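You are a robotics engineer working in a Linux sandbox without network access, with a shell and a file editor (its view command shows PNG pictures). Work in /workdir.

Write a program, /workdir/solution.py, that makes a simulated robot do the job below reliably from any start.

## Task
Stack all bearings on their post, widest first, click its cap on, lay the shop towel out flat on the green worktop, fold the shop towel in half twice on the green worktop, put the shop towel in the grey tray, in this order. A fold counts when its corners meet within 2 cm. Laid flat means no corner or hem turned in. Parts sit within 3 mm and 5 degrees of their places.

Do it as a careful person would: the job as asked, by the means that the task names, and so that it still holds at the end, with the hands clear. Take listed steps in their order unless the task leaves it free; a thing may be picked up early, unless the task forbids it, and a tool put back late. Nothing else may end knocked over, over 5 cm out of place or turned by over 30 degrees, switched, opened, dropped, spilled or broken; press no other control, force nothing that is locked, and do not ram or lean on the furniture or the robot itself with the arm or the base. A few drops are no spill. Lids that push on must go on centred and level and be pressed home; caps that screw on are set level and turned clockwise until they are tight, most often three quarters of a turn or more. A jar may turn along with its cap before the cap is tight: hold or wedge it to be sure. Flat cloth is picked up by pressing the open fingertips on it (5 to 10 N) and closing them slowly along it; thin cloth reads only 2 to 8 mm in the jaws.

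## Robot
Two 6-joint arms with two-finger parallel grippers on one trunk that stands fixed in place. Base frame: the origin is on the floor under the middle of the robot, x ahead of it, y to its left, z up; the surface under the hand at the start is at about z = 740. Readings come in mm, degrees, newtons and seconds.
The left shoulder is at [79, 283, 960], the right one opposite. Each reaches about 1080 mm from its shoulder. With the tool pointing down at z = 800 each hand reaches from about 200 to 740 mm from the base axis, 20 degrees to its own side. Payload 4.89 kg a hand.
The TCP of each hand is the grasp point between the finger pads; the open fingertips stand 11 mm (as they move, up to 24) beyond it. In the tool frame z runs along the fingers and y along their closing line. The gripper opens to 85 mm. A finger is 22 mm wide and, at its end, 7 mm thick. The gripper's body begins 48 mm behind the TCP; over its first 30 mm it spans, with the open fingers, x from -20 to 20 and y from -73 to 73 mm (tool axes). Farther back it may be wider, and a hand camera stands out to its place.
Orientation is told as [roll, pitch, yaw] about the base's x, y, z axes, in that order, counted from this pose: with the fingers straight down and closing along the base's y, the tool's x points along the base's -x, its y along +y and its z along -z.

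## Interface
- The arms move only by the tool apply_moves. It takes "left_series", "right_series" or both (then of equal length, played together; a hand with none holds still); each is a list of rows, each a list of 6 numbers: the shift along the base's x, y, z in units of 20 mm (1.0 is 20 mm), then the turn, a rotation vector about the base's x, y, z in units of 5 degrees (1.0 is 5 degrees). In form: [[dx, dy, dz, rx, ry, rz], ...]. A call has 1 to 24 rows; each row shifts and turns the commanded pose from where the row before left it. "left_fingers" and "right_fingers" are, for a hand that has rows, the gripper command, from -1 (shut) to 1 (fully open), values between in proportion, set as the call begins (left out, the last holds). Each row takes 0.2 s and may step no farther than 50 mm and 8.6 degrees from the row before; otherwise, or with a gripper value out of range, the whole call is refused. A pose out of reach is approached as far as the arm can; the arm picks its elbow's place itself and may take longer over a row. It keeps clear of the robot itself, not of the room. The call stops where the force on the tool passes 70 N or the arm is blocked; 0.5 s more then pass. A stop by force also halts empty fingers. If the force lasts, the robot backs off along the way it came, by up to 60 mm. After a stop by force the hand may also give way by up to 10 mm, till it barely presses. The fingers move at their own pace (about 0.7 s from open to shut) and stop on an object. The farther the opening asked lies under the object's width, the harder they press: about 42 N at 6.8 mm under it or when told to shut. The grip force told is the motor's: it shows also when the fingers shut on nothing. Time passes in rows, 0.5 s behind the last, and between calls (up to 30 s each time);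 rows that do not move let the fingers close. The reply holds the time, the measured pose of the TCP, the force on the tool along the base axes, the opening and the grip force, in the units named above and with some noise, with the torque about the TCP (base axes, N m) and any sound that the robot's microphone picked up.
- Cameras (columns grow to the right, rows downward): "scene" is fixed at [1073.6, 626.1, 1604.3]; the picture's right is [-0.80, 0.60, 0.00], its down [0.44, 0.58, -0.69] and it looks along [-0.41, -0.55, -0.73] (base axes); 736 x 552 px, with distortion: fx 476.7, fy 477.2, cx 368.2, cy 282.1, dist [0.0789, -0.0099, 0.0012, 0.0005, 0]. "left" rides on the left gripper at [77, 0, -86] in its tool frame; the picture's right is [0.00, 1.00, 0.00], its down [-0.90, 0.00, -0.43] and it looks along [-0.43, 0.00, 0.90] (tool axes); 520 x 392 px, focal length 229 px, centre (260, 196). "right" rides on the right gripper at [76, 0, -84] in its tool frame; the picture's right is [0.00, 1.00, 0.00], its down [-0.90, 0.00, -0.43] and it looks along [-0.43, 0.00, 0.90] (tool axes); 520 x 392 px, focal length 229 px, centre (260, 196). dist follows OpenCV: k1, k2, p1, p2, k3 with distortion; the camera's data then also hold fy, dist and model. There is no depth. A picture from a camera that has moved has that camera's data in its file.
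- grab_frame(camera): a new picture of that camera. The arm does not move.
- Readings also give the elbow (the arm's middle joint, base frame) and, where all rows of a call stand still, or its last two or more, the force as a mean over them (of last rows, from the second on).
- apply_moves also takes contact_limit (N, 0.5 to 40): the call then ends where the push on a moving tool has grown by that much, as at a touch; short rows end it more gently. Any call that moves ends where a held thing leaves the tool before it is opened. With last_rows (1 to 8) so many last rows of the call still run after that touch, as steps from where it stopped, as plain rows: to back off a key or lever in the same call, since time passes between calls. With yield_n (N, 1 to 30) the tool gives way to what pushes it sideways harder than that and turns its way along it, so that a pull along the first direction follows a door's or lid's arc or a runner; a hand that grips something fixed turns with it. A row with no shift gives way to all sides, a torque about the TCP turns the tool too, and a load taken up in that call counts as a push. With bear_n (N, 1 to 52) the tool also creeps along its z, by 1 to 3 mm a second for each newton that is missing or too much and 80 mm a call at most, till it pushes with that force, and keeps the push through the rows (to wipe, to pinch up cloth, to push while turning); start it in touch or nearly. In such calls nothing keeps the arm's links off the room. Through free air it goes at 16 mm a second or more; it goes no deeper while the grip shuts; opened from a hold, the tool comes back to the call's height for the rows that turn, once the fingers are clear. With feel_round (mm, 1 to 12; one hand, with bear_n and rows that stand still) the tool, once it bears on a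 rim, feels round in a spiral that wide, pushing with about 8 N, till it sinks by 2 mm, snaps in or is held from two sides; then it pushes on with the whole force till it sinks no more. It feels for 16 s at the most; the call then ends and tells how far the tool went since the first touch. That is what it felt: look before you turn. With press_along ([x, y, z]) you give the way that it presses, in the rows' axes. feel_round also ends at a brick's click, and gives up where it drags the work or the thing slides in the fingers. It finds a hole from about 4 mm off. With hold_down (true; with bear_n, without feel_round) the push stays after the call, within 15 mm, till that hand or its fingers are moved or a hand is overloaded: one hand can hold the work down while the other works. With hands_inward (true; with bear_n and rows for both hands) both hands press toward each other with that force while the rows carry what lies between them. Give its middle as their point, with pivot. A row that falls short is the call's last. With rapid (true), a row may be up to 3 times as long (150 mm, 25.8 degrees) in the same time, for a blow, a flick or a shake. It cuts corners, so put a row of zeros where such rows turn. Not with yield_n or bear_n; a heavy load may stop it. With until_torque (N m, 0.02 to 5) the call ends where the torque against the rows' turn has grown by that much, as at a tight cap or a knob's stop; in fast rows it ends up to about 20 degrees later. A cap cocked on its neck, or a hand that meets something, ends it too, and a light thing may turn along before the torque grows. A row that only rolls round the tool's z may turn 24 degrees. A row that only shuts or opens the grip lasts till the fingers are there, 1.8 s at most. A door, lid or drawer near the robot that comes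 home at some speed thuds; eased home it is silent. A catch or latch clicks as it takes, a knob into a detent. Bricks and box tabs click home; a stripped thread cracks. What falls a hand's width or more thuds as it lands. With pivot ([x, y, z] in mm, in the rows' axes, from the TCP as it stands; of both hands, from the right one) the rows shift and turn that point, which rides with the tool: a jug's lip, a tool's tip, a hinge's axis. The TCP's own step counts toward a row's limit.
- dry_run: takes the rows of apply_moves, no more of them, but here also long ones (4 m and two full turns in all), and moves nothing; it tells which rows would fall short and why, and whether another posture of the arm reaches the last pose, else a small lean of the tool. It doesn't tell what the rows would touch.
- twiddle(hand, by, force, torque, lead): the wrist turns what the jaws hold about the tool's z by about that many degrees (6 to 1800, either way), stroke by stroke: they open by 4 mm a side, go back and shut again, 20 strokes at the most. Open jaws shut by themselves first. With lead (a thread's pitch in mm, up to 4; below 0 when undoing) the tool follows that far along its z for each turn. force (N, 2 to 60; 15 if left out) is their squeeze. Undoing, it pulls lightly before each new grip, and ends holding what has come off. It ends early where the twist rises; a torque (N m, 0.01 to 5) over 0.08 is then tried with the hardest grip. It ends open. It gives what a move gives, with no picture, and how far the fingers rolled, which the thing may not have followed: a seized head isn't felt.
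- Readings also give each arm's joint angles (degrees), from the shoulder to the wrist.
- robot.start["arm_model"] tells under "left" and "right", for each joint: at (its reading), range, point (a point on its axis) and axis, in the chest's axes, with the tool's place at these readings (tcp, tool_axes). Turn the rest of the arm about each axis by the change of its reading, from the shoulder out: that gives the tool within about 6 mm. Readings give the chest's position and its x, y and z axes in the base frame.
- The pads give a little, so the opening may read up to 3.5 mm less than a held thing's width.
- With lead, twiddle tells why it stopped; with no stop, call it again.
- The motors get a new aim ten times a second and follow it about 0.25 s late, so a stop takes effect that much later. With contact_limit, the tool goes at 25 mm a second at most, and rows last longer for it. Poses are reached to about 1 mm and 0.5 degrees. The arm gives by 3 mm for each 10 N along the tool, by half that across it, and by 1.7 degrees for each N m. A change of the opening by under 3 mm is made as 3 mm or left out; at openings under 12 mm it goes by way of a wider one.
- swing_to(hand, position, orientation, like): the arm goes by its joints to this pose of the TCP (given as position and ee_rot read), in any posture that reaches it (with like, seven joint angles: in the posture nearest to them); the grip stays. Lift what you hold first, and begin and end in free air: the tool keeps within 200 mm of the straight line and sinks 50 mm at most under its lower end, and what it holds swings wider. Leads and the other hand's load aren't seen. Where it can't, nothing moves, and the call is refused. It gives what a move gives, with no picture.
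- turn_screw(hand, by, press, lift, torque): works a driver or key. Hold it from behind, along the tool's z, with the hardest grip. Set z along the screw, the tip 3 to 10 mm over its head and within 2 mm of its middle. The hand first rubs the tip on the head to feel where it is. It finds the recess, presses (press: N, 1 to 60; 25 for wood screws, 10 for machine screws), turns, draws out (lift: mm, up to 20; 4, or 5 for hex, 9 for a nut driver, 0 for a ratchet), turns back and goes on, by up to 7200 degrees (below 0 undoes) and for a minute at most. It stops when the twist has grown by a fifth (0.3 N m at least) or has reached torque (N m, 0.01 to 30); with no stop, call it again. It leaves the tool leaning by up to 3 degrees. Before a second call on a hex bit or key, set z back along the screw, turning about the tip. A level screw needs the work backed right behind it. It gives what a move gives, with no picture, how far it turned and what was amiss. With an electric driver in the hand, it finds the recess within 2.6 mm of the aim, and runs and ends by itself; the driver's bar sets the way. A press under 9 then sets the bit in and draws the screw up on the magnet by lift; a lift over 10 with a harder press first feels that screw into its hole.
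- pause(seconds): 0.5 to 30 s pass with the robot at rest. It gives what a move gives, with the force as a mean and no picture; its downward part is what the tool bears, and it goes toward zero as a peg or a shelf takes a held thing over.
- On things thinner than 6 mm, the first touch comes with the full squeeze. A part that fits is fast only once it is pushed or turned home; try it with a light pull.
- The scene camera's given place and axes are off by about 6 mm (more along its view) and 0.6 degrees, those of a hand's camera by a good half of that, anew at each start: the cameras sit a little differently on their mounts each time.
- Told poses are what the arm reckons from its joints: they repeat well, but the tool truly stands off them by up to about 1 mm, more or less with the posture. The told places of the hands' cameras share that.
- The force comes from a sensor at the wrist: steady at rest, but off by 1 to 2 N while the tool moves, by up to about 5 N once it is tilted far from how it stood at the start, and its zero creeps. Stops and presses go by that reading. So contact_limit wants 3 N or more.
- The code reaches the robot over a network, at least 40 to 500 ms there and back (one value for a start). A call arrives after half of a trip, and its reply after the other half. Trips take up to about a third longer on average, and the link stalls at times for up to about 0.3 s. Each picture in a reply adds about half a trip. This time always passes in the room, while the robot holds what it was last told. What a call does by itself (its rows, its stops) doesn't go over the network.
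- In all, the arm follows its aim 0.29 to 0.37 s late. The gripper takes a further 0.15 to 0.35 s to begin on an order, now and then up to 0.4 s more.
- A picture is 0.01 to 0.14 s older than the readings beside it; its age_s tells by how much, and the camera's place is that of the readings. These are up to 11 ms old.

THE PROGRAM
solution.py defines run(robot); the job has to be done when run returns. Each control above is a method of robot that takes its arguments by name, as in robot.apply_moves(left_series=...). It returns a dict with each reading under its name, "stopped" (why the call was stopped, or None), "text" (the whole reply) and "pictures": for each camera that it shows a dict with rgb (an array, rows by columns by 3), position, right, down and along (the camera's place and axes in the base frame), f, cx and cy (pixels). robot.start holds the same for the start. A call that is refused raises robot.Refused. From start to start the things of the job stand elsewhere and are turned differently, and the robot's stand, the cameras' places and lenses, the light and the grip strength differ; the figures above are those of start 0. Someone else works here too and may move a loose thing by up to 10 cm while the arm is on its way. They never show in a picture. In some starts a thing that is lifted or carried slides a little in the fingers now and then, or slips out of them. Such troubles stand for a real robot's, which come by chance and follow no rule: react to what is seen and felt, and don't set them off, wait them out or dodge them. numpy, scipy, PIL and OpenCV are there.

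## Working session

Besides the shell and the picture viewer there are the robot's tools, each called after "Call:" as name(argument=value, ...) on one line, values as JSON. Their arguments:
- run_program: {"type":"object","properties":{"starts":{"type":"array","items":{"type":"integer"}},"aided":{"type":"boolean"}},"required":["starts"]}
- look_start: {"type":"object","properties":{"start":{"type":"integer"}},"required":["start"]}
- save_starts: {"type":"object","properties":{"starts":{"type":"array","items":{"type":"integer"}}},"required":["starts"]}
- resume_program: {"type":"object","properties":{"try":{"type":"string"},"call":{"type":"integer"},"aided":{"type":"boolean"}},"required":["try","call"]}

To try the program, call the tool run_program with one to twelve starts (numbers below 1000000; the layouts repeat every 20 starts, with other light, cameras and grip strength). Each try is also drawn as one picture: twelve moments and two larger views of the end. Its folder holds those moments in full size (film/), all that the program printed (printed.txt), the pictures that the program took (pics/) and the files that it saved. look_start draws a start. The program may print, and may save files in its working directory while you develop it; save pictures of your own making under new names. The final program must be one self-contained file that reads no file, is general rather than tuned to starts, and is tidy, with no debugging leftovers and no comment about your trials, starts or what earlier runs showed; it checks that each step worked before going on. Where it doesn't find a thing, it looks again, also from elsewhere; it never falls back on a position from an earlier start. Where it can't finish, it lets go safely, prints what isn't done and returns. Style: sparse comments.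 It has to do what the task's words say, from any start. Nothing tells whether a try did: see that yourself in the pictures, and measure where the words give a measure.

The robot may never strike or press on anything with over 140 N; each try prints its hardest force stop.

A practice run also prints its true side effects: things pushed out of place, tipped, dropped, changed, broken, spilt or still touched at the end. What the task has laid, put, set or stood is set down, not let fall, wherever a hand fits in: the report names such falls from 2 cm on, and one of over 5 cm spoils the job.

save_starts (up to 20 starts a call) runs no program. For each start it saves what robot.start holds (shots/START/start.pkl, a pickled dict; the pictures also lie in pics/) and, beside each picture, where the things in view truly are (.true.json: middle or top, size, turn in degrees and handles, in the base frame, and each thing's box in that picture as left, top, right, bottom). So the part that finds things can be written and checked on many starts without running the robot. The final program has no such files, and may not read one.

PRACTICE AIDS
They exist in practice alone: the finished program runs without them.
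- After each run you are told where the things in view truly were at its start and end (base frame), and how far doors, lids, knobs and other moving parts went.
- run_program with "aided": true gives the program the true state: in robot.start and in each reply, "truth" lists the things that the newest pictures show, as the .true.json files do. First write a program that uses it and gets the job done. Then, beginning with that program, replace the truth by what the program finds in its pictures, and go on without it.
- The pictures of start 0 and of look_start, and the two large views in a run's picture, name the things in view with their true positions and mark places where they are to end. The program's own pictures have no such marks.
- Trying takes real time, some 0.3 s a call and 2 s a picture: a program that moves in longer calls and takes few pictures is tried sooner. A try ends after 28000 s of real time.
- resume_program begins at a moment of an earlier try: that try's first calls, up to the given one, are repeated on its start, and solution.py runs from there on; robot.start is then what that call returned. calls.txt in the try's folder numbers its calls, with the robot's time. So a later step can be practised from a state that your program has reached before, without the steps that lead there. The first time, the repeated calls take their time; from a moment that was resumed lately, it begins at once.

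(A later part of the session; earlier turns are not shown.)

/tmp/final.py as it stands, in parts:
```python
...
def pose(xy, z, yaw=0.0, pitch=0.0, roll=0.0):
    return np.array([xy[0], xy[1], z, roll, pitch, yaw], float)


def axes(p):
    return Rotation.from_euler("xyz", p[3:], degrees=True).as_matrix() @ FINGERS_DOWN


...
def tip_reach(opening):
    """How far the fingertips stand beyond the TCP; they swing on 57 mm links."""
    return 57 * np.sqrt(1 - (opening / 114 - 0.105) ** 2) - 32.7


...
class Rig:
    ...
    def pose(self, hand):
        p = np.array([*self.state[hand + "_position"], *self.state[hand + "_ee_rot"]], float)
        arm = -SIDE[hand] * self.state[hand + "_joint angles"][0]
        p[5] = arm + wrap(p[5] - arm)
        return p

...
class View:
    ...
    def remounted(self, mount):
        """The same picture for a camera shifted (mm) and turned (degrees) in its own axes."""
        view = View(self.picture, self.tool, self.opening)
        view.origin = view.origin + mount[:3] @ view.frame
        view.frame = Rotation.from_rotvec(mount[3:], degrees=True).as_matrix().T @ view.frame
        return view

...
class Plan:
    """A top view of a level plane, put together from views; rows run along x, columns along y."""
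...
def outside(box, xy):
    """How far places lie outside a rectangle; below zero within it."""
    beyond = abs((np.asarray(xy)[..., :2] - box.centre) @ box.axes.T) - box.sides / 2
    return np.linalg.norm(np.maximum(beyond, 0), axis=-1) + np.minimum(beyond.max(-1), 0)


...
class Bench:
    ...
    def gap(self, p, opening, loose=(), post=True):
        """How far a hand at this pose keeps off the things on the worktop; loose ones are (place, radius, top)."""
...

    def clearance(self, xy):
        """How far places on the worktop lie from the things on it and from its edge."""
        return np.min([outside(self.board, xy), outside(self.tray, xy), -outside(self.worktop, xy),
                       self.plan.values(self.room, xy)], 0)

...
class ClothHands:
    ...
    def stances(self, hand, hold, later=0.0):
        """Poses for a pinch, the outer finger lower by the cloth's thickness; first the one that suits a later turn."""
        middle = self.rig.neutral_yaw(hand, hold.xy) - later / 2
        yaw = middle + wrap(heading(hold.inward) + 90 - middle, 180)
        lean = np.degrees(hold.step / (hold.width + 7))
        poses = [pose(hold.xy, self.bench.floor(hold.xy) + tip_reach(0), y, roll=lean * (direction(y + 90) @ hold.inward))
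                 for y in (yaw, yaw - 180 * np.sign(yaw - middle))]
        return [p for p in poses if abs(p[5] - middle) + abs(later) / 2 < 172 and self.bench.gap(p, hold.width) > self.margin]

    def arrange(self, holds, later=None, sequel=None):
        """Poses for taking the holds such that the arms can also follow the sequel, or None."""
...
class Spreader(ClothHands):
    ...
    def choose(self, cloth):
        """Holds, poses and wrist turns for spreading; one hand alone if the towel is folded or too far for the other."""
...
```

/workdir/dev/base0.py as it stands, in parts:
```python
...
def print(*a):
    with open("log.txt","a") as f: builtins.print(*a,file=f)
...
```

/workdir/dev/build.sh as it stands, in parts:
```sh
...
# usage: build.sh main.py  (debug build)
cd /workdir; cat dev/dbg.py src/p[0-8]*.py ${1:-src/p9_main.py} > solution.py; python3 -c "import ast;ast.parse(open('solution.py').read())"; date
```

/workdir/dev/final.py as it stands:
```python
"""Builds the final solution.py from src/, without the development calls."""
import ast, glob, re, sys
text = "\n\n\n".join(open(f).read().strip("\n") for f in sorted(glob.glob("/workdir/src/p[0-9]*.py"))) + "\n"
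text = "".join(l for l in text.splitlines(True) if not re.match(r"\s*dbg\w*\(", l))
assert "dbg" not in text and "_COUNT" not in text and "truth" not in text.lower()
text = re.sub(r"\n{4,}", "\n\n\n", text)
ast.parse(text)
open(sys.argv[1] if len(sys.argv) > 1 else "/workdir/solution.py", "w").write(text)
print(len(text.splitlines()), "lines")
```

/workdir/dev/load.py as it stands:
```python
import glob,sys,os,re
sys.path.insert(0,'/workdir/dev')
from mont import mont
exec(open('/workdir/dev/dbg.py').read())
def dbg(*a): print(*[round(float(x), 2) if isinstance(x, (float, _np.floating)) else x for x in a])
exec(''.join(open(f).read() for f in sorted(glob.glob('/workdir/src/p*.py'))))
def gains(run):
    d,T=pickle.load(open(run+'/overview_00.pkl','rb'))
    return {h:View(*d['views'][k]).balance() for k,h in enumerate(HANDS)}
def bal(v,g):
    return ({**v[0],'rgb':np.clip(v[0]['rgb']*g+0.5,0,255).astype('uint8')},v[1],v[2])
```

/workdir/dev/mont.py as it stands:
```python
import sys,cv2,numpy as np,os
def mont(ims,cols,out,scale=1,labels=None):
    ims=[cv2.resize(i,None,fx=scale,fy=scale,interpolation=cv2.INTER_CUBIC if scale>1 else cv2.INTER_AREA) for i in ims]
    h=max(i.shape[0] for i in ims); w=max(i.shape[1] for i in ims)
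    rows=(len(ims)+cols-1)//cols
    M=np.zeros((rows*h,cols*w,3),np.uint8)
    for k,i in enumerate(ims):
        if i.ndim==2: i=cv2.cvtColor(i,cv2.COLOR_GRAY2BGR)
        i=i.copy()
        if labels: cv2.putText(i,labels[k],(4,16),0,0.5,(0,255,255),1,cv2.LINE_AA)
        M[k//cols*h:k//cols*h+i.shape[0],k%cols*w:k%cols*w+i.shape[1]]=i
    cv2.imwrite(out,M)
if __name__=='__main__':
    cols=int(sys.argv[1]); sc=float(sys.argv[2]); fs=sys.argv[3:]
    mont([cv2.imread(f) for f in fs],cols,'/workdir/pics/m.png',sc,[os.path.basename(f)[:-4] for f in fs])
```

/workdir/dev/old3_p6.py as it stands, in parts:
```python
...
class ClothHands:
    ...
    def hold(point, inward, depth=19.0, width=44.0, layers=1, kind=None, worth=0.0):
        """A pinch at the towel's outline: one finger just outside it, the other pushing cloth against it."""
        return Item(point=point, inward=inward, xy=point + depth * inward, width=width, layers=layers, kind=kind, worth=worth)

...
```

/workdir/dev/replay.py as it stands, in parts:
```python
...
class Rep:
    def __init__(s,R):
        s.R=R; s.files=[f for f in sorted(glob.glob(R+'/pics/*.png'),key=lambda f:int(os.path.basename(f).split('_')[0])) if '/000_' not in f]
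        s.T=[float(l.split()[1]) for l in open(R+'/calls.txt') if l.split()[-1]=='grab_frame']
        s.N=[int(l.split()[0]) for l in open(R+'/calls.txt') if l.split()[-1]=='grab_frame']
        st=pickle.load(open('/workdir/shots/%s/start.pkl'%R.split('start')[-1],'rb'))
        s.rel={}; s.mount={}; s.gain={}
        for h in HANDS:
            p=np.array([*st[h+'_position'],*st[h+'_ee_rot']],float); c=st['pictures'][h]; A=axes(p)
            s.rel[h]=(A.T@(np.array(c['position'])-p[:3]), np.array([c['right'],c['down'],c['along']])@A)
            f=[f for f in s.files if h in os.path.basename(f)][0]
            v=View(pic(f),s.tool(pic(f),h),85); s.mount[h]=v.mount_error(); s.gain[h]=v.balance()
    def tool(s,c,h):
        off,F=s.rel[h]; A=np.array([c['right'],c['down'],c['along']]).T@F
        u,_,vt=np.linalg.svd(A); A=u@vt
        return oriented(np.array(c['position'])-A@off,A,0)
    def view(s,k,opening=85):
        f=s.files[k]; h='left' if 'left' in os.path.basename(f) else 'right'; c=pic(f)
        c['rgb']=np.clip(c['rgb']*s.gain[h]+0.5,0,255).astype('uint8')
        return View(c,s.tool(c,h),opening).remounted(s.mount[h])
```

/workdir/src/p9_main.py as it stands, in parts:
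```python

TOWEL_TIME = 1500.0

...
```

Call:
run_program(starts=[178,179,180,181,182,183,184,185,186,187,188,189])

```text
start 178: the program ran to its end; ended at 1771 s after 993 calls; force stops 0; side effects: none; picture: runs/047_start178/film.png
truly, at the start (base frame, mm): white-sealed bearing middle [566.0, 263.0, 755.0], turned 170.0 degrees; black-sealed bearing middle [464.0, 87.0, 756.0], turned -26.0 degrees; blue-sealed bearing middle [316.0, 292.0, 754.0], turned 75.0 degrees; red-sealed bearing middle [556.0, 111.0, 755.0], turned -67.0 degrees; green-sealed bearing middle [244.0, 284.0, 752.0], turned -154.0 degrees; orange-sealed bearing middle [536.0, 170.0, 754.0], turned -90.0 degrees; brown-sealed bearing middle [434.0, 174.0, 753.0], turned -69.0 degrees; keeper cap middle [377.0, 61.0, 749.0], turned 2.0 degrees; shop towel middle [496.0, -235.0, 761.0], its own corners [[473.0, -200.0, 741.0], [391.0, -275.0, 743.0], [514.0, -350.0, 750.0], [615.0, -136.0, 741.0]], 25% lying open; green worktop top [597.0, -210.0, 740.0], turned -90.0 degrees; grey tray top [400.0, -506.0, 744.0], turned -80.0 degrees; new copper coil middle [558.0, 660.0, 759.0], turned -90.0 degrees; red scrap tray middle [678.0, 630.0, 757.0], turned -90.0 degrees; bearing board middle [408.0, 180.0, 744.0], turned -90.0 degrees; volute cover middle [604.0, 850.0, 875.0], turned -90.0 degrees; bearing post middle [323.0, 140.0, 804.0], turned -90.0 degrees
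truly, at the end (base frame, mm): white-sealed bearing middle [324.0, 140.0, 769.0], turned 158.0 degrees; black-sealed bearing middle [324.0, 140.0, 783.0], turned -12.0 degrees; blue-sealed bearing middle [324.0, 140.0, 798.0], turned 95.0 degrees; red-sealed bearing middle [324.0, 140.0, 811.0], turned -65.0 degrees; green-sealed bearing middle [324.0, 140.0, 822.0], turned -134.0 degrees; orange-sealed bearing middle [324.0, 139.0, 833.0], turned -28.0 degrees; brown-sealed bearing middle [324.0, 140.0, 842.0], turned -51.0 degrees; keeper cap middle [323.0, 140.0, 856.0], turned -12.0 degrees; shop towel middle [413.0, -515.0, 747.0], its own corners [[495.0, -413.0, 753.0], [496.0, -414.0, 762.0], [499.0, -419.0, 759.0], [498.0, -414.0, 745.0]], 26% lying open; green worktop top [597.0, -210.0, 740.0], turned -90.0 degrees; grey tray top [400.0, -506.0, 744.0], turned -80.0 degrees; blue t-shirt middle [695.0, -572.0, 784.0], its own corners (two of the hem, then the upper outer ends) [[601.0, -580.0, 743.0], [705.0, -554.0, 742.0], [614.0, -698.0, 752.0], [626.0, -513.0, 741.0]], the middle of its top edge [804.0, -604.0, 744.0], 12% lying open; new copper coil middle [558.0, 660.0, 759.0], turned -90.0 degrees; grey tray middle [400.0, -506.0, 757.0], turned -80.0 degrees; red scrap tray middle [678.0, 630.0, 757.0], turned -90.0 degrees; bearing board middle [408.0, 179.0, 744.0], turned -90.0 degrees

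start 179: the program ran to its end; ended at 1723 s after 1208 calls; force stops 0; side effects: none; picture: runs/047_start179/film.png
truly, at the start (base frame, mm): white-sealed bearing middle [770.0, 272.0, 754.0], turned 75.0 degrees; black-sealed bearing middle [625.0, 71.0, 756.0], turned 171.0 degrees; blue-sealed bearing middle [654.0, 268.0, 756.0], turned -57.0 degrees; red-sealed bearing middle [732.0, 143.0, 755.0], turned -52.0 degrees; green-sealed bearing middle [455.0, 270.0, 754.0], turned -76.0 degrees; orange-sealed bearing middle [597.0, 149.0, 754.0], turned -111.0 degrees; brown-sealed bearing middle [676.0, 180.0, 753.0], turned -90.0 degrees; keeper cap middle [510.0, 300.0, 752.0], turned -2.0 degrees; shop towel middle [708.0, -167.0, 761.0], its own corners [[679.0, -157.0, 741.0], [593.0, -209.0, 741.0], [754.0, -246.0, 741.0], [829.0, -64.0, 741.0]], 28% lying open; green worktop top [797.0, -210.0, 740.0], turned -90.0 degrees; grey tray top [594.0, -512.0, 744.0], turned -93.0 degrees; bearing board middle [608.0, 180.0, 744.0], turned -90.0 degrees; bearing post middle [523.0, 140.0, 804.0], turned -90.0 degrees
truly, at the end (base frame, mm): white-sealed bearing middle [522.0, 140.0, 769.0], turned -128.0 degrees; black-sealed bearing middle [522.0, 140.0, 783.0], turned 77.0 degrees; blue-sealed bearing middle [521.0, 139.0, 798.0], turned -56.0 degrees; red-sealed bearing middle [522.0, 140.0, 811.0], turned -80.0 degrees; green-sealed bearing middle [521.0, 140.0, 822.0], turned -13.0 degrees; orange-sealed bearing middle [521.0, 140.0, 833.0], turned -124.0 degrees; brown-sealed bearing middle [521.0, 140.0, 842.0], turned -130.0 degrees; keeper cap middle [521.0, 140.0, 856.0], turned 79.0 degrees; shop towel middle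 [579.0, -508.0, 749.0], its own corners [[657.0, -406.0, 764.0], [667.0, -407.0, 748.0], [668.0, -423.0, 750.0], [663.0, -419.0, 768.0]], 25% lying open; green worktop top [797.0, -210.0, 740.0], turned -90.0 degrees; grey tray top [594.0, -512.0, 744.0], turned -93.0 degrees; blue t-shirt middle [895.0, -573.0, 784.0], its own corners (two of the hem, then the upper outer ends) [[801.0, -580.0, 743.0], [905.0, -554.0, 742.0], [814.0, -698.0, 752.0], [826.0, -513.0, 741.0]], the middle of its top edge [1004.0, -604.0, 744.0], 12% lying open; grey tray middle [594.0, -512.0, 757.0], turned -93.0 degrees; bearing post middle [521.0, 140.0, 804.0], turned -88.0 degrees

start 180: the program ran to its end; ended at 1959 s after 1222 calls; force stops 0; side effects: none; picture: runs/047_start180/film.png
truly, at the start (base frame, mm): white-sealed bearing middle [726.0, 240.0, 755.0], turned -90.0 degrees; black-sealed bearing middle [644.0, 118.0, 756.0], turned -90.0 degrees; blue-sealed bearing middle [611.0, 220.0, 756.0], turned -28.0 degrees; red-sealed bearing middle [723.0, 87.0, 755.0], turned 39.0 degrees; green-sealed bearing middle [612.0, 293.0, 752.0], turned -130.0 degrees; orange-sealed bearing middle [736.0, 170.0, 754.0], turned -90.0 degrees; brown-sealed bearing middle [676.0, 180.0, 753.0], turned -90.0 degrees; keeper cap middle [478.0, 225.0, 758.0], turned 77.0 degrees; shop towel middle [712.0, -206.0, 761.0], its own corners [[684.0, -205.0, 741.0], [627.0, -290.0, 759.0], [769.0, -255.0, 741.0], [806.0, -76.0, 744.0]], 25% lying open; green worktop top [797.0, -210.0, 740.0], turned -90.0 degrees; grey tray top [603.0, -550.0, 744.0], turned -84.0 degrees; bearing post middle [523.0, 140.0, 804.0], turned -90.0 degrees; bearing board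 middle [608.0, 180.0, 744.0], turned -90.0 degrees; new copper coil middle [758.0, 660.0, 759.0], turned -90.0 degrees
truly, at the end (base frame, mm): white-sealed bearing middle [518.0, 139.0, 769.0], turned -105.0 degrees; black-sealed bearing middle [518.0, 140.0, 783.0], turned -91.0 degrees; blue-sealed bearing middle [518.0, 140.0, 798.0], turned -14.0 degrees; red-sealed bearing middle [518.0, 140.0, 811.0], turned 41.0 degrees; green-sealed bearing middle [518.0, 140.0, 822.0], turned -45.0 degrees; orange-sealed bearing middle [518.0, 140.0, 833.0], turned -120.0 degrees; brown-sealed bearing middle [518.0, 140.0, 842.0], turned -91.0 degrees; keeper cap middle [518.0, 140.0, 856.0], turned -14.0 degrees; shop towel middle [613.0, -560.0, 747.0], its own corners [[700.0, -457.0, 749.0], [701.0, -459.0, 748.0], [705.0, -467.0, 758.0], [700.0, -460.0, 761.0]], 26% lying open; green worktop top [797.0, -210.0, 740.0], turned -90.0 degrees; grey tray top [603.0, -550.0, 744.0], turned -84.0 degrees; blue t-shirt middle [895.0, -573.0, 784.0], its own corners (two of the hem, then the upper outer ends) [[801.0, -580.0, 743.0], [905.0, -554.0, 742.0], [814.0, -698.0, 752.0], [826.0, -514.0, 741.0]], the middle of its top edge [1004.0, -604.0, 744.0], 12% lying open; grey tray middle [603.0, -550.0, 757.0], turned -84.0 degrees; bearing post middle [518.0, 140.0, 804.0], turned -90.0 degrees

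start 181: the program ran to its end; ended at 1056 s after 673 calls; force stops 0; side effects: none; picture: runs/047_start181/film.png
truly, at the start (base frame, mm): white-sealed bearing middle [695.0, 232.0, 755.0], turned -102.0 degrees; black-sealed bearing middle [604.0, 28.0, 756.0], turned -74.0 degrees; blue-sealed bearing middle [526.0, 245.0, 753.0], turned -24.0 degrees; red-sealed bearing middle [559.0, 122.0, 755.0], turned 10.0 degrees; green-sealed bearing middle [500.0, 171.0, 754.0], turned -156.0 degrees; orange-sealed bearing middle [698.0, 89.0, 754.0], turned -36.0 degrees; brown-sealed bearing middle [681.0, 39.0, 753.0], turned -177.0 degrees; keeper cap middle [386.0, 146.0, 749.0], turned 171.0 degrees; shop towel middle [576.0, -219.0, 758.0], its own corners [[554.0, -201.0, 741.0], [458.0, -262.0, 744.0], [622.0, -320.0, 741.0], [694.0, -107.0, 741.0]], 29% lying open; green worktop top [747.0, -260.0, 740.0], turned -90.0 degrees; grey tray top [513.0, -576.0, 744.0], turned -93.0 degrees; bearing board middle [558.0, 130.0, 744.0], turned -90.0 degrees; bearing post middle [473.0, 90.0, 804.0], turned -90.0 degrees; new copper coil middle [708.0, 610.0, 759.0], turned -90.0 degrees; red scrap tray middle [828.0, 580.0, 757.0], turned -90.0 degrees
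truly, at the end (base frame, mm): white-sealed bearing middle [473.0, 90.0, 769.0], turned -81.0 degrees; black-sealed bearing middle [474.0, 90.0, 783.0], turned -59.0 degrees; blue-sealed bearing middle [474.0, 90.0, 798.0], turned 67.0 degrees; red-sealed bearing middle [474.0, 90.0, 811.0], turned 13.0 degrees; green-sealed bearing middle [473.0, 90.0, 822.0], turned -139.0 degrees; orange-sealed bearing middle [473.0, 90.0, 833.0], turned -66.0 degrees; brown-sealed bearing middle [474.0, 90.0, 842.0], turned -176.0 degrees; keeper cap middle [473.0, 90.0, 856.0], turned -71.0 degrees; shop towel middle [507.0, -568.0, 747.0], its own corners [[608.0, -477.0, 748.0], [605.0, -480.0, 761.0], [598.0, -475.0, 757.0], [602.0, -478.0, 746.0]], 27% lying open; green worktop top [747.0, -260.0, 740.0], turned -90.0 degrees; grey tray top [513.0, -576.0, 744.0], turned -93.0 degrees; blue t-shirt middle [845.0, -622.0, 784.0], its own corners (two of the hem, then the upper outer ends) [[751.0, -630.0, 743.0], [855.0, -604.0, 742.0], [764.0, -748.0, 752.0], [776.0, -563.0, 741.0]], the middle of its top edge [954.0, -654.0, 744.0], 12% lying open; grey tray middle [513.0, -576.0, 757.0], turned -93.0 degrees; new copper coil middle [708.0, 610.0, 759.0], turned -90.0 degrees

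start 182: the program ran to its end; ended at 1656 s after 1049 calls; force stops 0; side effects: none; picture: runs/047_start182/film.png
truly, at the start (base frame, mm): white-sealed bearing middle [666.0, 263.0, 755.0], turned 95.0 degrees; black-sealed bearing middle [561.0, 139.0, 756.0], turned 62.0 degrees; blue-sealed bearing middle [547.0, 315.0, 756.0], turned -107.0 degrees; red-sealed bearing middle [592.0, 227.0, 755.0], turned -4.0 degrees; green-sealed bearing middle [442.0, 344.0, 751.0], turned 29.0 degrees; orange-sealed bearing middle [511.0, 231.0, 754.0], turned 171.0 degrees; brown-sealed bearing middle [349.0, 197.0, 753.0], turned -15.0 degrees; keeper cap middle [469.0, 111.0, 749.0], turned 69.0 degrees; shop towel middle [592.0, -116.0, 762.0], its own corners [[568.0, -95.0, 741.0], [487.0, -162.0, 748.0], [619.0, -209.0, 741.0], [732.0, -49.0, 744.0]], 25% lying open; green worktop top [697.0, -160.0, 740.0], turned -90.0 degrees; grey tray top [514.0, -452.0, 744.0], turned -98.0 degrees; bearing post middle [423.0, 190.0, 804.0], turned -90.0 degrees; new copper coil middle [658.0, 710.0, 759.0], turned -90.0 degrees; bearing board middle [508.0, 230.0, 744.0], turned -90.0 degrees; red scrap tray middle [778.0, 680.0, 757.0], turned -90.0 degrees
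truly, at the end (base frame, mm): white-sealed bearing middle [421.0, 189.0, 769.0], turned 80.0 degrees; black-sealed bearing middle [421.0, 189.0, 783.0], turned 76.0 degrees; blue-sealed bearing middle [421.0, 190.0, 798.0], turned -106.0 degrees; red-sealed bearing middle [421.0, 190.0, 811.0], turned -37.0 degrees; green-sealed bearing middle [421.0, 189.0, 822.0], turned -60.0 degrees; orange-sealed bearing middle [421.0, 190.0, 833.0], turned 157.0 degrees; brown-sealed bearing middle [421.0, 189.0, 842.0], turned 105.0 degrees; keeper cap middle [421.0, 189.0, 856.0], turned 9.0 degrees; shop towel middle [502.0, -442.0, 748.0], its own corners [[605.0, -356.0, 750.0], [609.0, -359.0, 757.0], [594.0, -356.0, 757.0], [604.0, -356.0, 748.0]], 26% lying open; green worktop top [697.0, -160.0, 740.0], turned -90.0 degrees; grey tray top [512.0, -455.0, 744.0], turned -97.0 degrees; blue t-shirt middle [795.0, -522.0, 784.0], its own corners (two of the hem, then the upper outer ends) [[701.0, -530.0, 743.0], [805.0, -504.0, 742.0], [714.0, -648.0, 752.0], [726.0, -463.0, 741.0]], the middle of its top edge [904.0, -554.0, 744.0], 12% lying open; grey tray middle [512.0, -455.0, 757.0], turned -97.0 degrees; bearing board middle [506.0, 229.0, 744.0], turned -90.0 degrees; bearing post middle [421.0, 189.0, 804.0], turned -90.0 degrees; new copper coil middle [658.0, 710.0, 759.0], turned -90.0 degrees

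start 183: the program ran to its end; ended at 1979 s after 1371 calls; force stops 0; side effects: none; picture: runs/047_start183/film.png
truly, at the start (base frame, mm): white-sealed bearing middle [422.0, 139.0, 755.0], turned -42.0 degrees; black-sealed bearing middle [586.0, 1.0, 756.0], turned -104.0 degrees; blue-sealed bearing middle [593.0, 161.0, 756.0], turned 147.0 degrees; red-sealed bearing middle [698.0, -3.0, 755.0], turned -157.0 degrees; green-sealed bearing middle [510.0, 170.0, 754.0], turned 81.0 degrees; orange-sealed bearing middle [686.0, 70.0, 754.0], turned -90.0 degrees; brown-sealed bearing middle [584.0, 91.0, 753.0], turned -154.0 degrees; keeper cap middle [731.0, 176.0, 749.0], turned -28.0 degrees; shop towel middle [639.0, -328.0, 760.0], its own corners [[608.0, -322.0, 741.0], [528.0, -388.0, 742.0], [689.0, -396.0, 744.0], [767.0, -225.0, 741.0]], 27% lying open; green worktop top [747.0, -310.0, 740.0], turned -90.0 degrees; grey tray top [555.0, -615.0, 744.0], turned -109.0 degrees; bearing board middle [558.0, 80.0, 744.0], turned -90.0 degrees; bearing post middle [473.0, 40.0, 804.0], turned -90.0 degrees; grey tray middle [555.0, -615.0, 757.0], turned -109.0 degrees
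truly, at the end (base frame, mm): white-sealed bearing middle [469.0, 45.0, 769.0], turned -116.0 degrees; black-sealed bearing middle [469.0, 45.0, 783.0], turned -61.0 degrees; blue-sealed bearing middle [469.0, 45.0, 798.0], turned 135.0 degrees; red-sealed bearing middle [469.0, 45.0, 811.0], turned -168.0 degrees; green-sealed bearing middle [469.0, 45.0, 822.0], turned 36.0 degrees; orange-sealed bearing middle [469.0, 45.0, 833.0], turned -105.0 degrees; brown-sealed bearing middle [469.0, 46.0, 842.0], turned 17.0 degrees; keeper cap middle [469.0, 45.0, 856.0], turned -157.0 degrees; shop towel middle [639.0, -231.0, 742.0], its own corners [[829.0, -434.0, 752.0], [818.0, -64.0, 741.0], [454.0, -25.0, 741.0], [459.0, -394.0, 741.0]], 97% lying open; green worktop top [747.0, -310.0, 740.0], turned -90.0 degrees; grey tray top [555.0, -615.0, 744.0], turned -109.0 degrees; new copper coil middle [708.0, 560.0, 759.0], turned -90.0 degrees
Not done: folding and stowing the towel (the towel does not lie flat)

start 184: the program ran to its end; ended at 859 s after 554 calls; force stops 0; side effects: none; picture: runs/047_start184/film.png
truly, at the start (base frame, mm): white-sealed bearing middle [707.0, 297.0, 755.0], turned -76.0 degrees; black-sealed bearing middle [612.0, 143.0, 756.0], turned 31.0 degrees; blue-sealed bearing middle [592.0, 292.0, 756.0], turned -90.0 degrees; red-sealed bearing middle [680.0, 158.0, 755.0], turned -90.0 degrees; green-sealed bearing middle [522.0, 330.0, 754.0], turned 2.0 degrees; orange-sealed bearing middle [686.0, 220.0, 754.0], turned -90.0 degrees; brown-sealed bearing middle [599.0, 229.0, 753.0], turned -147.0 degrees; keeper cap middle [474.0, 269.0, 758.0], turned -70.0 degrees; shop towel middle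 [598.0, -145.0, 760.0], its own corners [[555.0, -148.0, 741.0], [485.0, -186.0, 741.0], [654.0, -265.0, 745.0], [731.0, -59.0, 741.0]], 30% lying open; green worktop top [747.0, -160.0, 740.0], turned -90.0 degrees; grey tray top [536.0, -504.0, 744.0], turned -100.0 degrees; bearing post middle [473.0, 190.0, 804.0], turned -90.0 degrees; bearing board middle [558.0, 230.0, 744.0], turned -90.0 degrees
truly, at the end (base frame, mm): white-sealed bearing middle [469.0, 192.0, 769.0], turned -91.0 degrees; black-sealed bearing middle [469.0, 192.0, 783.0], turned 47.0 degrees; blue-sealed bearing middle [469.0, 192.0, 798.0], turned -72.0 degrees; red-sealed bearing middle [469.0, 193.0, 811.0], turned -89.0 degrees; green-sealed bearing middle [469.0, 192.0, 822.0], turned -26.0 degrees; orange-sealed bearing middle [469.0, 192.0, 833.0], turned -29.0 degrees; brown-sealed bearing middle [470.0, 192.0, 842.0], turned -146.0 degrees; keeper cap middle [469.0, 192.0, 856.0], turned -85.0 degrees; shop towel middle [538.0, -512.0, 747.0], its own corners [[646.0, -432.0, 746.0], [650.0, -437.0, 745.0], [646.0, -447.0, 752.0], [647.0, -436.0, 757.0]], 26% lying open; green worktop top [747.0, -160.0, 740.0], turned -90.0 degrees; grey tray top [536.0, -504.0, 744.0], turned -100.0 degrees; blue t-shirt middle [844.0, -523.0, 784.0], its own corners (two of the hem, then the upper outer ends) [[751.0, -530.0, 743.0], [855.0, -504.0, 742.0], [764.0, -648.0, 752.0], [776.0, -463.0, 741.0]], the middle of its top edge [954.0, -554.0, 744.0], 12% lying open; grey tray middle [536.0, -504.0, 757.0], turned -100.0 degrees; bearing post middle [469.0, 192.0, 804.0], turned -88.0 degrees; bearing board middle [553.0, 230.0, 744.0], turned -90.0 degrees

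start 185: the program ran to its end; ended at 1891 s after 1215 calls; force stops 0; side effects: none; picture: runs/047_start185/film.png
truly, at the start (base frame, mm): white-sealed bearing middle [629.0, 293.0, 753.0], turned 16.0 degrees; black-sealed bearing middle [507.0, 121.0, 755.0], turned 37.0 degrees; blue-sealed bearing middle [492.0, 292.0, 756.0], turned -90.0 degrees; red-sealed bearing middle [580.0, 158.0, 755.0], turned -90.0 degrees; green-sealed bearing middle [362.0, 321.0, 754.0], turned -95.0 degrees; orange-sealed bearing middle [586.0, 220.0, 754.0], turned -90.0 degrees; brown-sealed bearing middle [454.0, 211.0, 753.0], turned -85.0 degrees; keeper cap middle [278.0, 225.0, 752.0], turned 87.0 degrees; shop towel middle [543.0, -176.0, 759.0], its own corners [[511.0, -161.0, 741.0], [433.0, -213.0, 746.0], [586.0, -268.0, 741.0], [681.0, -70.0, 741.0]], 28% lying open; green worktop top [647.0, -160.0, 740.0], turned -90.0 degrees; new copper coil middle [608.0, 710.0, 759.0], turned -90.0 degrees; red scrap tray middle [728.0, 680.0, 757.0], turned -90.0 degrees; wing nut middle [668.0, 847.0, 867.0], turned -90.0 degrees
truly, at the end (base frame, mm): white-sealed bearing middle [374.0, 190.0, 769.0], turned -1.0 degrees; black-sealed bearing middle [374.0, 190.0, 783.0], turned -46.0 degrees; blue-sealed bearing middle [374.0, 190.0, 798.0], turned -75.0 degrees; red-sealed bearing middle [374.0, 190.0, 811.0], turned -122.0 degrees; green-sealed bearing middle [374.0, 190.0, 822.0], turned -36.0 degrees; orange-sealed bearing middle [374.0, 190.0, 833.0], turned -91.0 degrees; brown-sealed bearing middle [374.0, 190.0, 842.0], turned -100.0 degrees; keeper cap middle [374.0, 190.0, 856.0], turned -74.0 degrees; shop towel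 middle [436.0, -511.0, 748.0], its own corners [[415.0, -383.0, 754.0], [418.0, -381.0, 752.0], [416.0, -391.0, 771.0], [419.0, -376.0, 751.0]], 26% lying open; green worktop top [647.0, -160.0, 740.0], turned -90.0 degrees; grey tray top [450.0, -506.0, 744.0], turned -116.0 degrees; blue t-shirt middle [745.0, -522.0, 784.0], its own corners (two of the hem, then the upper outer ends) [[651.0, -530.0, 743.0], [755.0, -504.0, 742.0], [664.0, -648.0, 752.0], [676.0, -463.0, 741.0]], the middle of its top edge [854.0, -554.0, 744.0], 12% lying open; grey tray middle [450.0, -506.0, 757.0], turned -116.0 degrees; bearing board middle [458.0, 230.0, 744.0], turned -90.0 degrees; bearing post middle [374.0, 190.0, 804.0], turned -90.0 degrees

start 186: the program ran to its end; ended at 1879 s after 1279 calls; force stops 0; side effects: none; picture: runs/047_start186/film.png
truly, at the start (base frame, mm): white-sealed bearing middle [611.0, 190.0, 755.0], turned -114.0 degrees; black-sealed bearing middle [462.0, 78.0, 756.0], turned -46.0 degrees; blue-sealed bearing middle [492.0, 192.0, 756.0], turned -90.0 degrees; red-sealed bearing middle [570.0, 30.0, 755.0], turned -85.0 degrees; green-sealed bearing middle [381.0, 216.0, 754.0], turned -147.0 degrees; orange-sealed bearing middle [586.0, 120.0, 754.0], turned -90.0 degrees; brown-sealed bearing middle [538.0, 99.0, 753.0], turned 41.0 degrees; keeper cap middle [310.0, 213.0, 758.0], turned -73.0 degrees; shop towel middle [472.0, -182.0, 759.0], its own corners [[443.0, -185.0, 741.0], [399.0, -282.0, 743.0], [558.0, -237.0, 741.0], [525.0, -34.0, 741.0]], 27% lying open; green worktop top [647.0, -260.0, 740.0], turned -90.0 degrees; bearing board middle [458.0, 130.0, 744.0], turned -90.0 degrees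; bearing post middle [373.0, 90.0, 804.0], turned -90.0 degrees; new copper coil middle [608.0, 610.0, 759.0], turned -90.0 degrees; red scrap tray middle [728.0, 580.0, 757.0], turned -90.0 degrees
truly, at the end (base frame, mm): white-sealed bearing middle [373.0, 88.0, 769.0], turned -128.0 degrees; black-sealed bearing middle [373.0, 88.0, 783.0], turned -61.0 degrees; blue-sealed bearing middle [373.0, 88.0, 798.0], turned -44.0 degrees; red-sealed bearing middle [373.0, 88.0, 811.0], turned -23.0 degrees; green-sealed bearing middle [373.0, 88.0, 822.0], turned -145.0 degrees; orange-sealed bearing middle [373.0, 88.0, 833.0], turned -59.0 degrees; brown-sealed bearing middle [373.0, 88.0, 842.0], turned 56.0 degrees; keeper cap middle [373.0, 88.0, 856.0], turned -120.0 degrees; shop towel middle [452.0, -591.0, 748.0], its own corners [[552.0, -505.0, 755.0], [555.0, -504.0, 757.0], [549.0, -504.0, 763.0], [548.0, -503.0, 751.0]], 25% lying open; green worktop top [647.0, -260.0, 740.0], turned -90.0 degrees; grey tray top [465.0, -617.0, 744.0], turned -104.0 degrees; blue t-shirt middle [744.0, -623.0, 784.0], its own corners (two of the hem, then the upper outer ends) [[651.0, -630.0, 742.0], [755.0, -604.0, 742.0], [664.0, -748.0, 752.0], [675.0, -563.0, 741.0]], the middle of its top edge [854.0, -654.0, 744.0], 12% lying open; new copper coil middle [608.0, 610.0, 759.0], turned -90.0 degrees; grey tray middle [465.0, -617.0, 757.0], turned -104.0 degrees; red scrap tray middle [728.0, 580.0, 757.0], turned -90.0 degrees

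start 187: the program ran to its end; ended at 1960 s after 1149 calls; force stops 4, the hardest at 94 N; side effects: towel tray was pushed out of place; picture: runs/047_start187/film.png
truly, at the start (base frame, mm): white-sealed bearing middle [703.0, 359.0, 755.0], turned -64.0 degrees; black-sealed bearing middle [583.0, 185.0, 756.0], turned -132.0 degrees; blue-sealed bearing middle [568.0, 342.0, 756.0], turned -94.0 degrees; red-sealed bearing middle [680.0, 181.0, 755.0], turned 114.0 degrees; green-sealed bearing middle [496.0, 388.0, 754.0], turned 117.0 degrees; orange-sealed bearing middle [699.0, 258.0, 754.0], turned 6.0 degrees; brown-sealed bearing middle [626.0, 280.0, 753.0], turned -90.0 degrees; keeper cap middle [390.0, 400.0, 749.0], turned 163.0 degrees; shop towel middle [605.0, -59.0, 759.0], its own corners [[581.0, -41.0, 741.0], [493.0, -117.0, 745.0], [636.0, -170.0, 741.0], [750.0, 31.0, 741.0]], 27% lying open; green worktop top [747.0, -110.0, 740.0], turned -90.0 degrees; grey tray top [588.0, -467.0, 744.0], turned -96.0 degrees; bearing post middle [473.0, 240.0, 804.0], turned -90.0 degrees; bearing board middle [558.0, 280.0, 744.0], turned -90.0 degrees
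truly, at the end (base frame, mm): white-sealed bearing middle [472.0, 240.0, 769.0], turned -77.0 degrees; black-sealed bearing middle [473.0, 240.0, 783.0], turned -117.0 degrees; blue-sealed bearing middle [473.0, 240.0, 798.0], turned -81.0 degrees; red-sealed bearing middle [472.0, 240.0, 811.0], turned 135.0 degrees; green-sealed bearing middle [473.0, 240.0, 822.0], turned -155.0 degrees; orange-sealed bearing middle [473.0, 240.0, 833.0], turned 7.0 degrees; brown-sealed bearing middle [473.0, 240.0, 842.0], turned -60.0 degrees; keeper cap middle [472.0, 240.0, 856.0], turned 178.0 degrees; shop towel middle [774.0, 28.0, 760.0], its own corners [[755.0, 96.0, 744.0], [669.0, 82.0, 742.0], [802.0, -230.0, 741.0], [656.0, 92.0, 745.0]], 30% lying open; green worktop top [747.0, -110.0, 740.0], turned -90.0 degrees; grey tray top [896.0, 103.0, 744.0], turned -168.0 degrees; bearing post middle [472.0, 240.0, 804.0], turned -90.0 degrees; bearing board middle [557.0, 280.0, 744.0], turned -90.0 degrees; grey tray middle [896.0, 103.0, 757.0], turned -168.0 degrees
Not done: folding and stowing the towel (the towel does not lie flat)

start 188: the program ran to its end; ended at 1672 s after 1147 calls; force stops 0; side effects: none; picture: runs/047_start188/film.png
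truly, at the start (base frame, mm): white-sealed bearing middle [669.0, 271.0, 755.0], turned -104.0 degrees; black-sealed bearing middle [594.0, 118.0, 756.0], turned -90.0 degrees; blue-sealed bearing middle [533.0, 284.0, 756.0], turned -159.0 degrees; red-sealed bearing middle [699.0, 111.0, 755.0], turned -36.0 degrees; green-sealed bearing middle [533.0, 217.0, 754.0], turned 171.0 degrees; orange-sealed bearing middle [686.0, 170.0, 754.0], turned -90.0 degrees; brown-sealed bearing middle [615.0, 187.0, 753.0], turned 148.0 degrees; keeper cap middle [452.0, 304.0, 752.0], turned 9.0 degrees; shop towel middle [601.0, -164.0, 760.0], its own corners [[575.0, -146.0, 741.0], [493.0, -213.0, 742.0], [653.0, -260.0, 742.0], [745.0, -53.0, 741.0]], 27% lying open; green worktop top [747.0, -210.0, 740.0], turned -90.0 degrees; grey tray top [556.0, -565.0, 744.0], turned -117.0 degrees; bearing post middle [473.0, 140.0, 804.0], turned -90.0 degrees; bearing board middle [558.0, 180.0, 744.0], turned -90.0 degrees
truly, at the end (base frame, mm): white-sealed bearing middle [465.0, 142.0, 769.0], turned -117.0 degrees; black-sealed bearing middle [465.0, 141.0, 783.0], turned -74.0 degrees; blue-sealed bearing middle [466.0, 141.0, 798.0], turned -112.0 degrees; red-sealed bearing middle [465.0, 141.0, 811.0], turned -83.0 degrees; green-sealed bearing middle [466.0, 141.0, 822.0], turned -160.0 degrees; orange-sealed bearing middle [466.0, 141.0, 833.0], turned -123.0 degrees; brown-sealed bearing middle [466.0, 141.0, 842.0], turned 146.0 degrees; keeper cap middle [465.0, 141.0, 856.0], turned 134.0 degrees; shop towel middle [570.0, -562.0, 749.0], its own corners [[562.0, -434.0, 752.0], [554.0, -429.0, 757.0], [560.0, -430.0, 745.0], [581.0, -433.0, 757.0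]], 27% lying open; green worktop top [747.0, -210.0, 740.0], turned -90.0 degrees; grey tray top [556.0, -565.0, 744.0], turned -117.0 degrees; blue t-shirt middle [845.0, -573.0, 784.0], its own corners (two of the hem, then the upper outer ends) [[751.0, -580.0, 743.0], [855.0, -554.0, 742.0], [764.0, -698.0, 752.0], [776.0, -513.0, 741.0]], the middle of its top edge [954.0, -604.0, 744.0], 12% lying open; grey tray middle [556.0, -565.0, 757.0], turned -117.0 degrees; bearing post middle [465.0, 141.0, 804.0], turned -89.0 degrees; bearing board middle [556.0, 181.0, 744.0], turned -90.0 degrees

start 189: the program ran to its end; ended at 1304 s after 870 calls; force stops 2, the hardest at 78 N; side effects: towel tray was pushed out of place; picture: runs/047_start189/film.png
truly, at the start (base frame, mm): white-sealed bearing middle [576.0, 240.0, 755.0], turned -90.0 degrees; black-sealed bearing middle [462.0, 104.0, 756.0], turned 154.0 degrees; blue-sealed bearing middle [495.0, 292.0, 754.0], turned -112.0 degrees; red-sealed bearing middle [563.0, 77.0, 755.0], turned 36.0 degrees; green-sealed bearing middle [291.0, 186.0, 752.0], turned -65.0 degrees; orange-sealed bearing middle [586.0, 170.0, 754.0], turned -90.0 degrees; brown-sealed bearing middle [487.0, 189.0, 753.0], turned 47.0 degrees; keeper cap middle [622.0, 295.0, 753.0], turned 85.0 degrees; shop towel middle [564.0, -126.0, 759.0], its own corners [[536.0, -137.0, 741.0], [503.0, -233.0, 741.0], [659.0, -168.0, 757.0], [611.0, 42.0, 741.0]], 29% lying open; green worktop top [647.0, -210.0, 740.0], turned -90.0 degrees; grey tray top [474.0, -513.0, 744.0], turned -90.0 degrees; new copper coil middle [608.0, 660.0, 759.0], turned -90.0 degrees; red scrap tray middle [728.0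, 630.0, 757.0], turned -90.0 degrees; wing nut middle [668.0, 797.0, 867.0], turned -90.0 degrees; bearing post middle [373.0, 140.0, 804.0], turned -90.0 degrees; bearing board middle [458.0, 180.0, 744.0], turned -90.0 degrees
truly, at the end (base frame, mm): white-sealed bearing middle [373.0, 140.0, 769.0], turned -105.0 degrees; black-sealed bearing middle [373.0, 140.0, 783.0], turned -146.0 degrees; blue-sealed bearing middle [373.0, 140.0, 798.0], turned -17.0 degrees; red-sealed bearing middle [373.0, 140.0, 811.0], turned 36.0 degrees; green-sealed bearing middle [373.0, 140.0, 822.0], turned -75.0 degrees; orange-sealed bearing middle [373.0, 140.0, 833.0], turned -93.0 degrees; brown-sealed bearing middle [373.0, 140.0, 842.0], turned 49.0 degrees; keeper cap middle [373.0, 140.0, 856.0], turned -167.0 degrees; shop towel middle [755.0, 53.0, 757.0], its own corners [[865.0, -4.0, 746.0], [832.0, -17.0, 746.0], [864.0, 211.0, 753.0], [757.0, 4.0, 756.0]], 24% lying open; green worktop top [647.0, -210.0, 740.0], turned -90.0 degrees; grey tray top [791.0, 15.0, 745.0], turned -145.0 degrees; grey tray middle [791.0, 15.0, 759.0], turned -145.0 degrees; bearing board middle [458.0, 180.0, 744.0], turned -90.0 degrees; bearing post middle [373.0, 140.0, 804.0], turned -90.0 degrees; new copper coil middle [608.0, 660.0, 759.0], turned -90.0 degrees
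Not done: folding and stowing the towel (max() iterable argument is empty)
```

```bash
cd /workdir; cat > /tmp/t6.py <<'E'
exec(open('/workdir/dev/replay.py').read())
def dbg(*a): pass
os.makedirs('/tmp/s6',exist_ok=True)
for s in map(int,sys.argv[1:]):
    r=Rep(f'/workdir/runs/047_start{s}')
    cams=[json.load(open(f[:-4]+'.json')) for f in r.files]; seq=[]
    for k in range(len(cams)-1):
        if 'right' not in r.files[k] or 'right' not in r.files[k+1]: continue
        a,b=r.tool(cams[k],'right'),r.tool(cams[k+1],'right')
        if abs(a[2]-1090)<3 and abs(b[2]-1070)<3:
            x,y=a[0]+70,a[1]; vs=[r.view(k),r.view(k+1)]
            P=Plan(vs,(250,-750),(1000,300),742,3.0); v=np.clip(P.rgb,0,255).astype('uint8').copy()
            cv2.putText(v,'t%d k%d'%(r.T[k],k),(5,240),0,0.8,(255,255,255),2)
            cv2.imwrite(f'/tmp/s6/{s}_{int(r.T[k]):04d}.jpg',v[...,::-1])
E
(timeout 60 python /tmp/t6.py 187 &) ; timeout 60 python /tmp/t6.py 189; sleep 3; python dev/mont.py 9 0.6 /tmp/s6/*.jpg
```

```text
Traceback (most recent call last):
  File "/tmp/t6.py", line 5, in <module>
    r=Rep(f'/workdir/runs/047_start{s}')
  File "<string>", line 12, in __init__
FileNotFoundError: [Errno 2] No such file or directory: '/workdir/shots/187/start.pkl'
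Traceback (most recent call last):
  File "/tmp/t6.py", line 5, in <module>
    r=Rep(f'/workdir/runs/047_start{s}')
  File "<string>", line 12, in __init__
FileNotFoundError: [Errno 2] No such file or directory: '/workdir/shots/189/start.pkl'
[ WARN:0@0.011] global loadsave.cpp:275 findDecoder imread_('/tmp/s6/*.jpg'): can't open/read file: check file path/integrity
Traceback (most recent call last):
  File "/workdir/dev/mont.py", line 15, in <module>
    mont([cv2.imread(f) for f in fs],cols,'/workdir/pics/m.png',sc,[os.path.basename(f)[:-4] for f in fs])
    ~~~~^^^^^^^^^^^^^^^^^^^^^^^^^^^^^^^^^^^^^^^^^^^^^^^^^^^^^^^^^^^^^^^^^^^^^^^^^^^^^^^^^^^^^^^^^^^^^^^^^^
  File "/workdir/dev/mont.py", line 3, in mont
    ims=[cv2.resize(i,None,fx=scale,fy=scale,interpolation=cv2.INTER_CUBIC if scale>1 else cv2.INTER_AREA) for i in ims]
         ~~~~~~~~~~^^^^^^^^^^^^^^^^^^^^^^^^^^^^^^^^^^^^^^^^^^^^^^^^^^^^^^^^^^^^^^^^^^^^^^^^^^^^^^^^^^^^^^^
cv2.error: OpenCV(4.12.0) /io/opencv/modules/imgproc/src/resize.cpp:4208: error: (-215:Assertion failed) !ssize.empty() in function 'resize'
```

View /workdir/pics/m.png

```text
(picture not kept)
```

```bash
cd /workdir; python - <<'E'
p='dev/replay.py'; s=open(p).read()
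s=s.replace("st=pickle.load(open('/workdir/shots/%s/start.pkl'%R.split('start')[-1],'rb'))","st=pickle.load(open('/workdir/shots/167/start.pkl','rb'))")
open(p,'w').write(s)
E
(timeout 60 python /tmp/t6.py 187 &) ; timeout 60 python /tmp/t6.py 189; sleep 3; python dev/mont.py 9 0.6 /tmp/s6/*.jpg
```

```text
(no output)
```

View /workdir/pics/m.png

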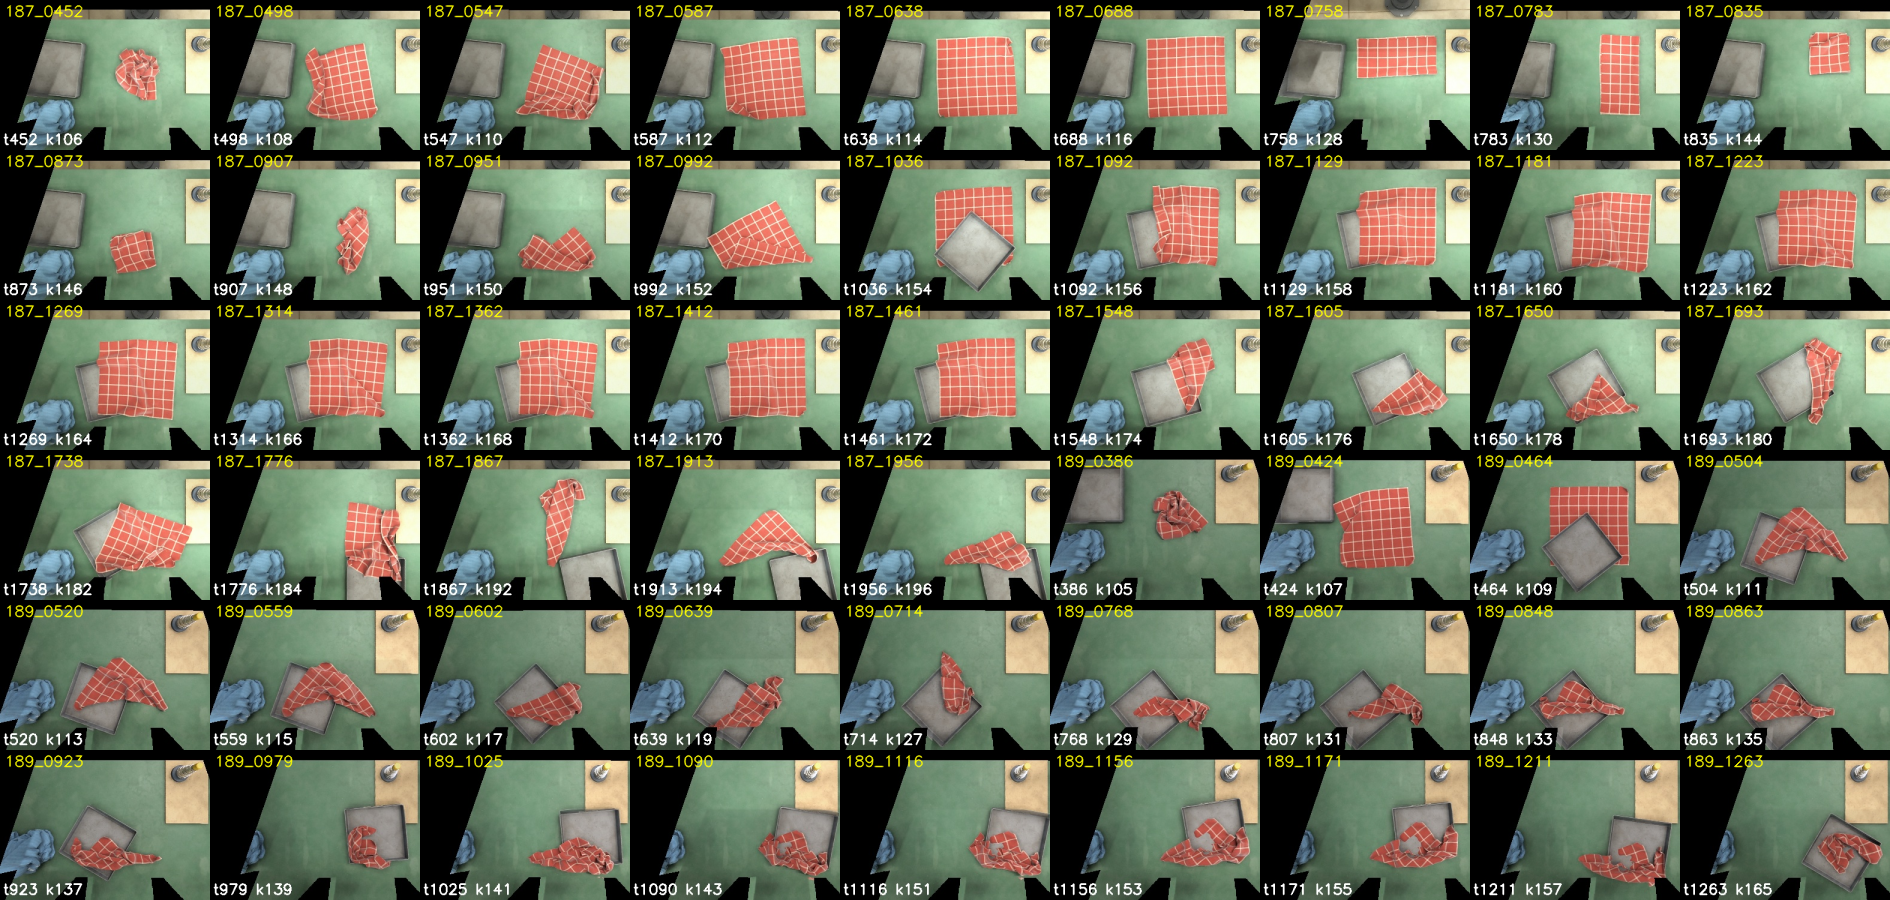

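```bash
cd /workdir; python - <<'E'
p='src/p3_parts.py'; s=open(p).read()
old='''    def clearance(self, xy):
'''
new='''    def astride(self, p, opening):
        """Whether the tray's wall would be between the fingers at this pose."""
        jaws = np.array(list(itertools.product((-11, 0, 11), np.linspace(-0.5, 0.5, 9) * opening, [tip_reach(opening)])))
        beyond = outside(self.tray, p[:3] + jaws @ axes(p).T)
        return beyond.min() < 2 and beyond.max() > -8

    def clearance(self, xy):
'''
assert s.count(old)==1; open(p,'w').write(s.replace(old,new))
p='src/p6_towel.py'; s=open(p).read()
old='''        return [p for p in poses if abs(p[5] - middle) + abs(later) / 2 < 172 and self.bench.gap(p, hold.width) > self.margin]
'''
new='''        return [p for p in poses if abs(p[5] - middle) + abs(later) / 2 < 172
                and self.bench.gap(p, hold.width) > self.margin and not self.bench.astride(p, hold.width)]
'''
assert s.count(old)==1; open(p,'w').write(s.replace(old,new))
p='src/p9_main.py'; s=open(p).read()
open(p,'w').write(s.replace("TOWEL_TIME = 1500.0","TOWEL_TIME = 3200.0"))
E
python dev/final.py /tmp/final.py; python dev/unused.py | head -4
cat > /tmp/t7.py <<'E'
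exec(open('/workdir/dev/replay.py').read())
def dbg(*a): pass
g={}; exec(open('/tmp/final.py').read(),g)
for s,k in ((187,152),(189,107)):
    r=Rep(f'/workdir/runs/047_start{s}')
    V=lambda k:(lambda v: g['View'](v.picture,v.tool,85).remounted(r.mount['left' if 'left' in r.files[k] else 'right']))(r.view(k))
    b=g['Bench']([V(j) for j in (1,3,4,5,6,7)])
    rig=Item(neutral_yaw=g['Rig'].neutral_yaw,reaches=lambda *a,**k:True)
    sp=g['Spreader'](rig,b); x,y=sp.spot
    c=g['Cloth'](g['Plan']([V(k),V(k+1)],(b.front-20,y-330),(x+380,y+330),742))
    new=g['Bench'].astride
    for tag,f in (('old',lambda *a:False),('new',new)):
        g['Bench'].astride=f; sp.chance=np.random.default_rng(1)
        h,P,t=sp.choose(c)
        print(s,tag,'tray',b.tray.centre,[(hand,h[hand].xy.round(),'astride',bool(new(b,P[hand],h[hand].width))) for hand in h])
E
timeout 100 python /tmp/t7.py
```

```text
2066 lines
attrs never read set()
item fields never read set()
undefined set()
max line 140
187 old tray [ 586. -468.] [('left', array([518., -27.]), 'astride', False), ('right', array([ 693., -351.]), 'astride', True)]
187 new tray [ 586. -468.] [('left', array([794., 144.]), 'astride', False), ('right', array([518., -27.]), 'astride', False)]
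189 old tray [ 472.5 -515.1] [('left', array([449., -23.]), 'astride', False), ('right', array([ 528., -375.]), 'astride', True)]
189 new tray [ 472.5 -515.1] [('left', array([449., -23.]), 'astride', False), ('right', array([ 513., -316.]), 'astride', False)]
```

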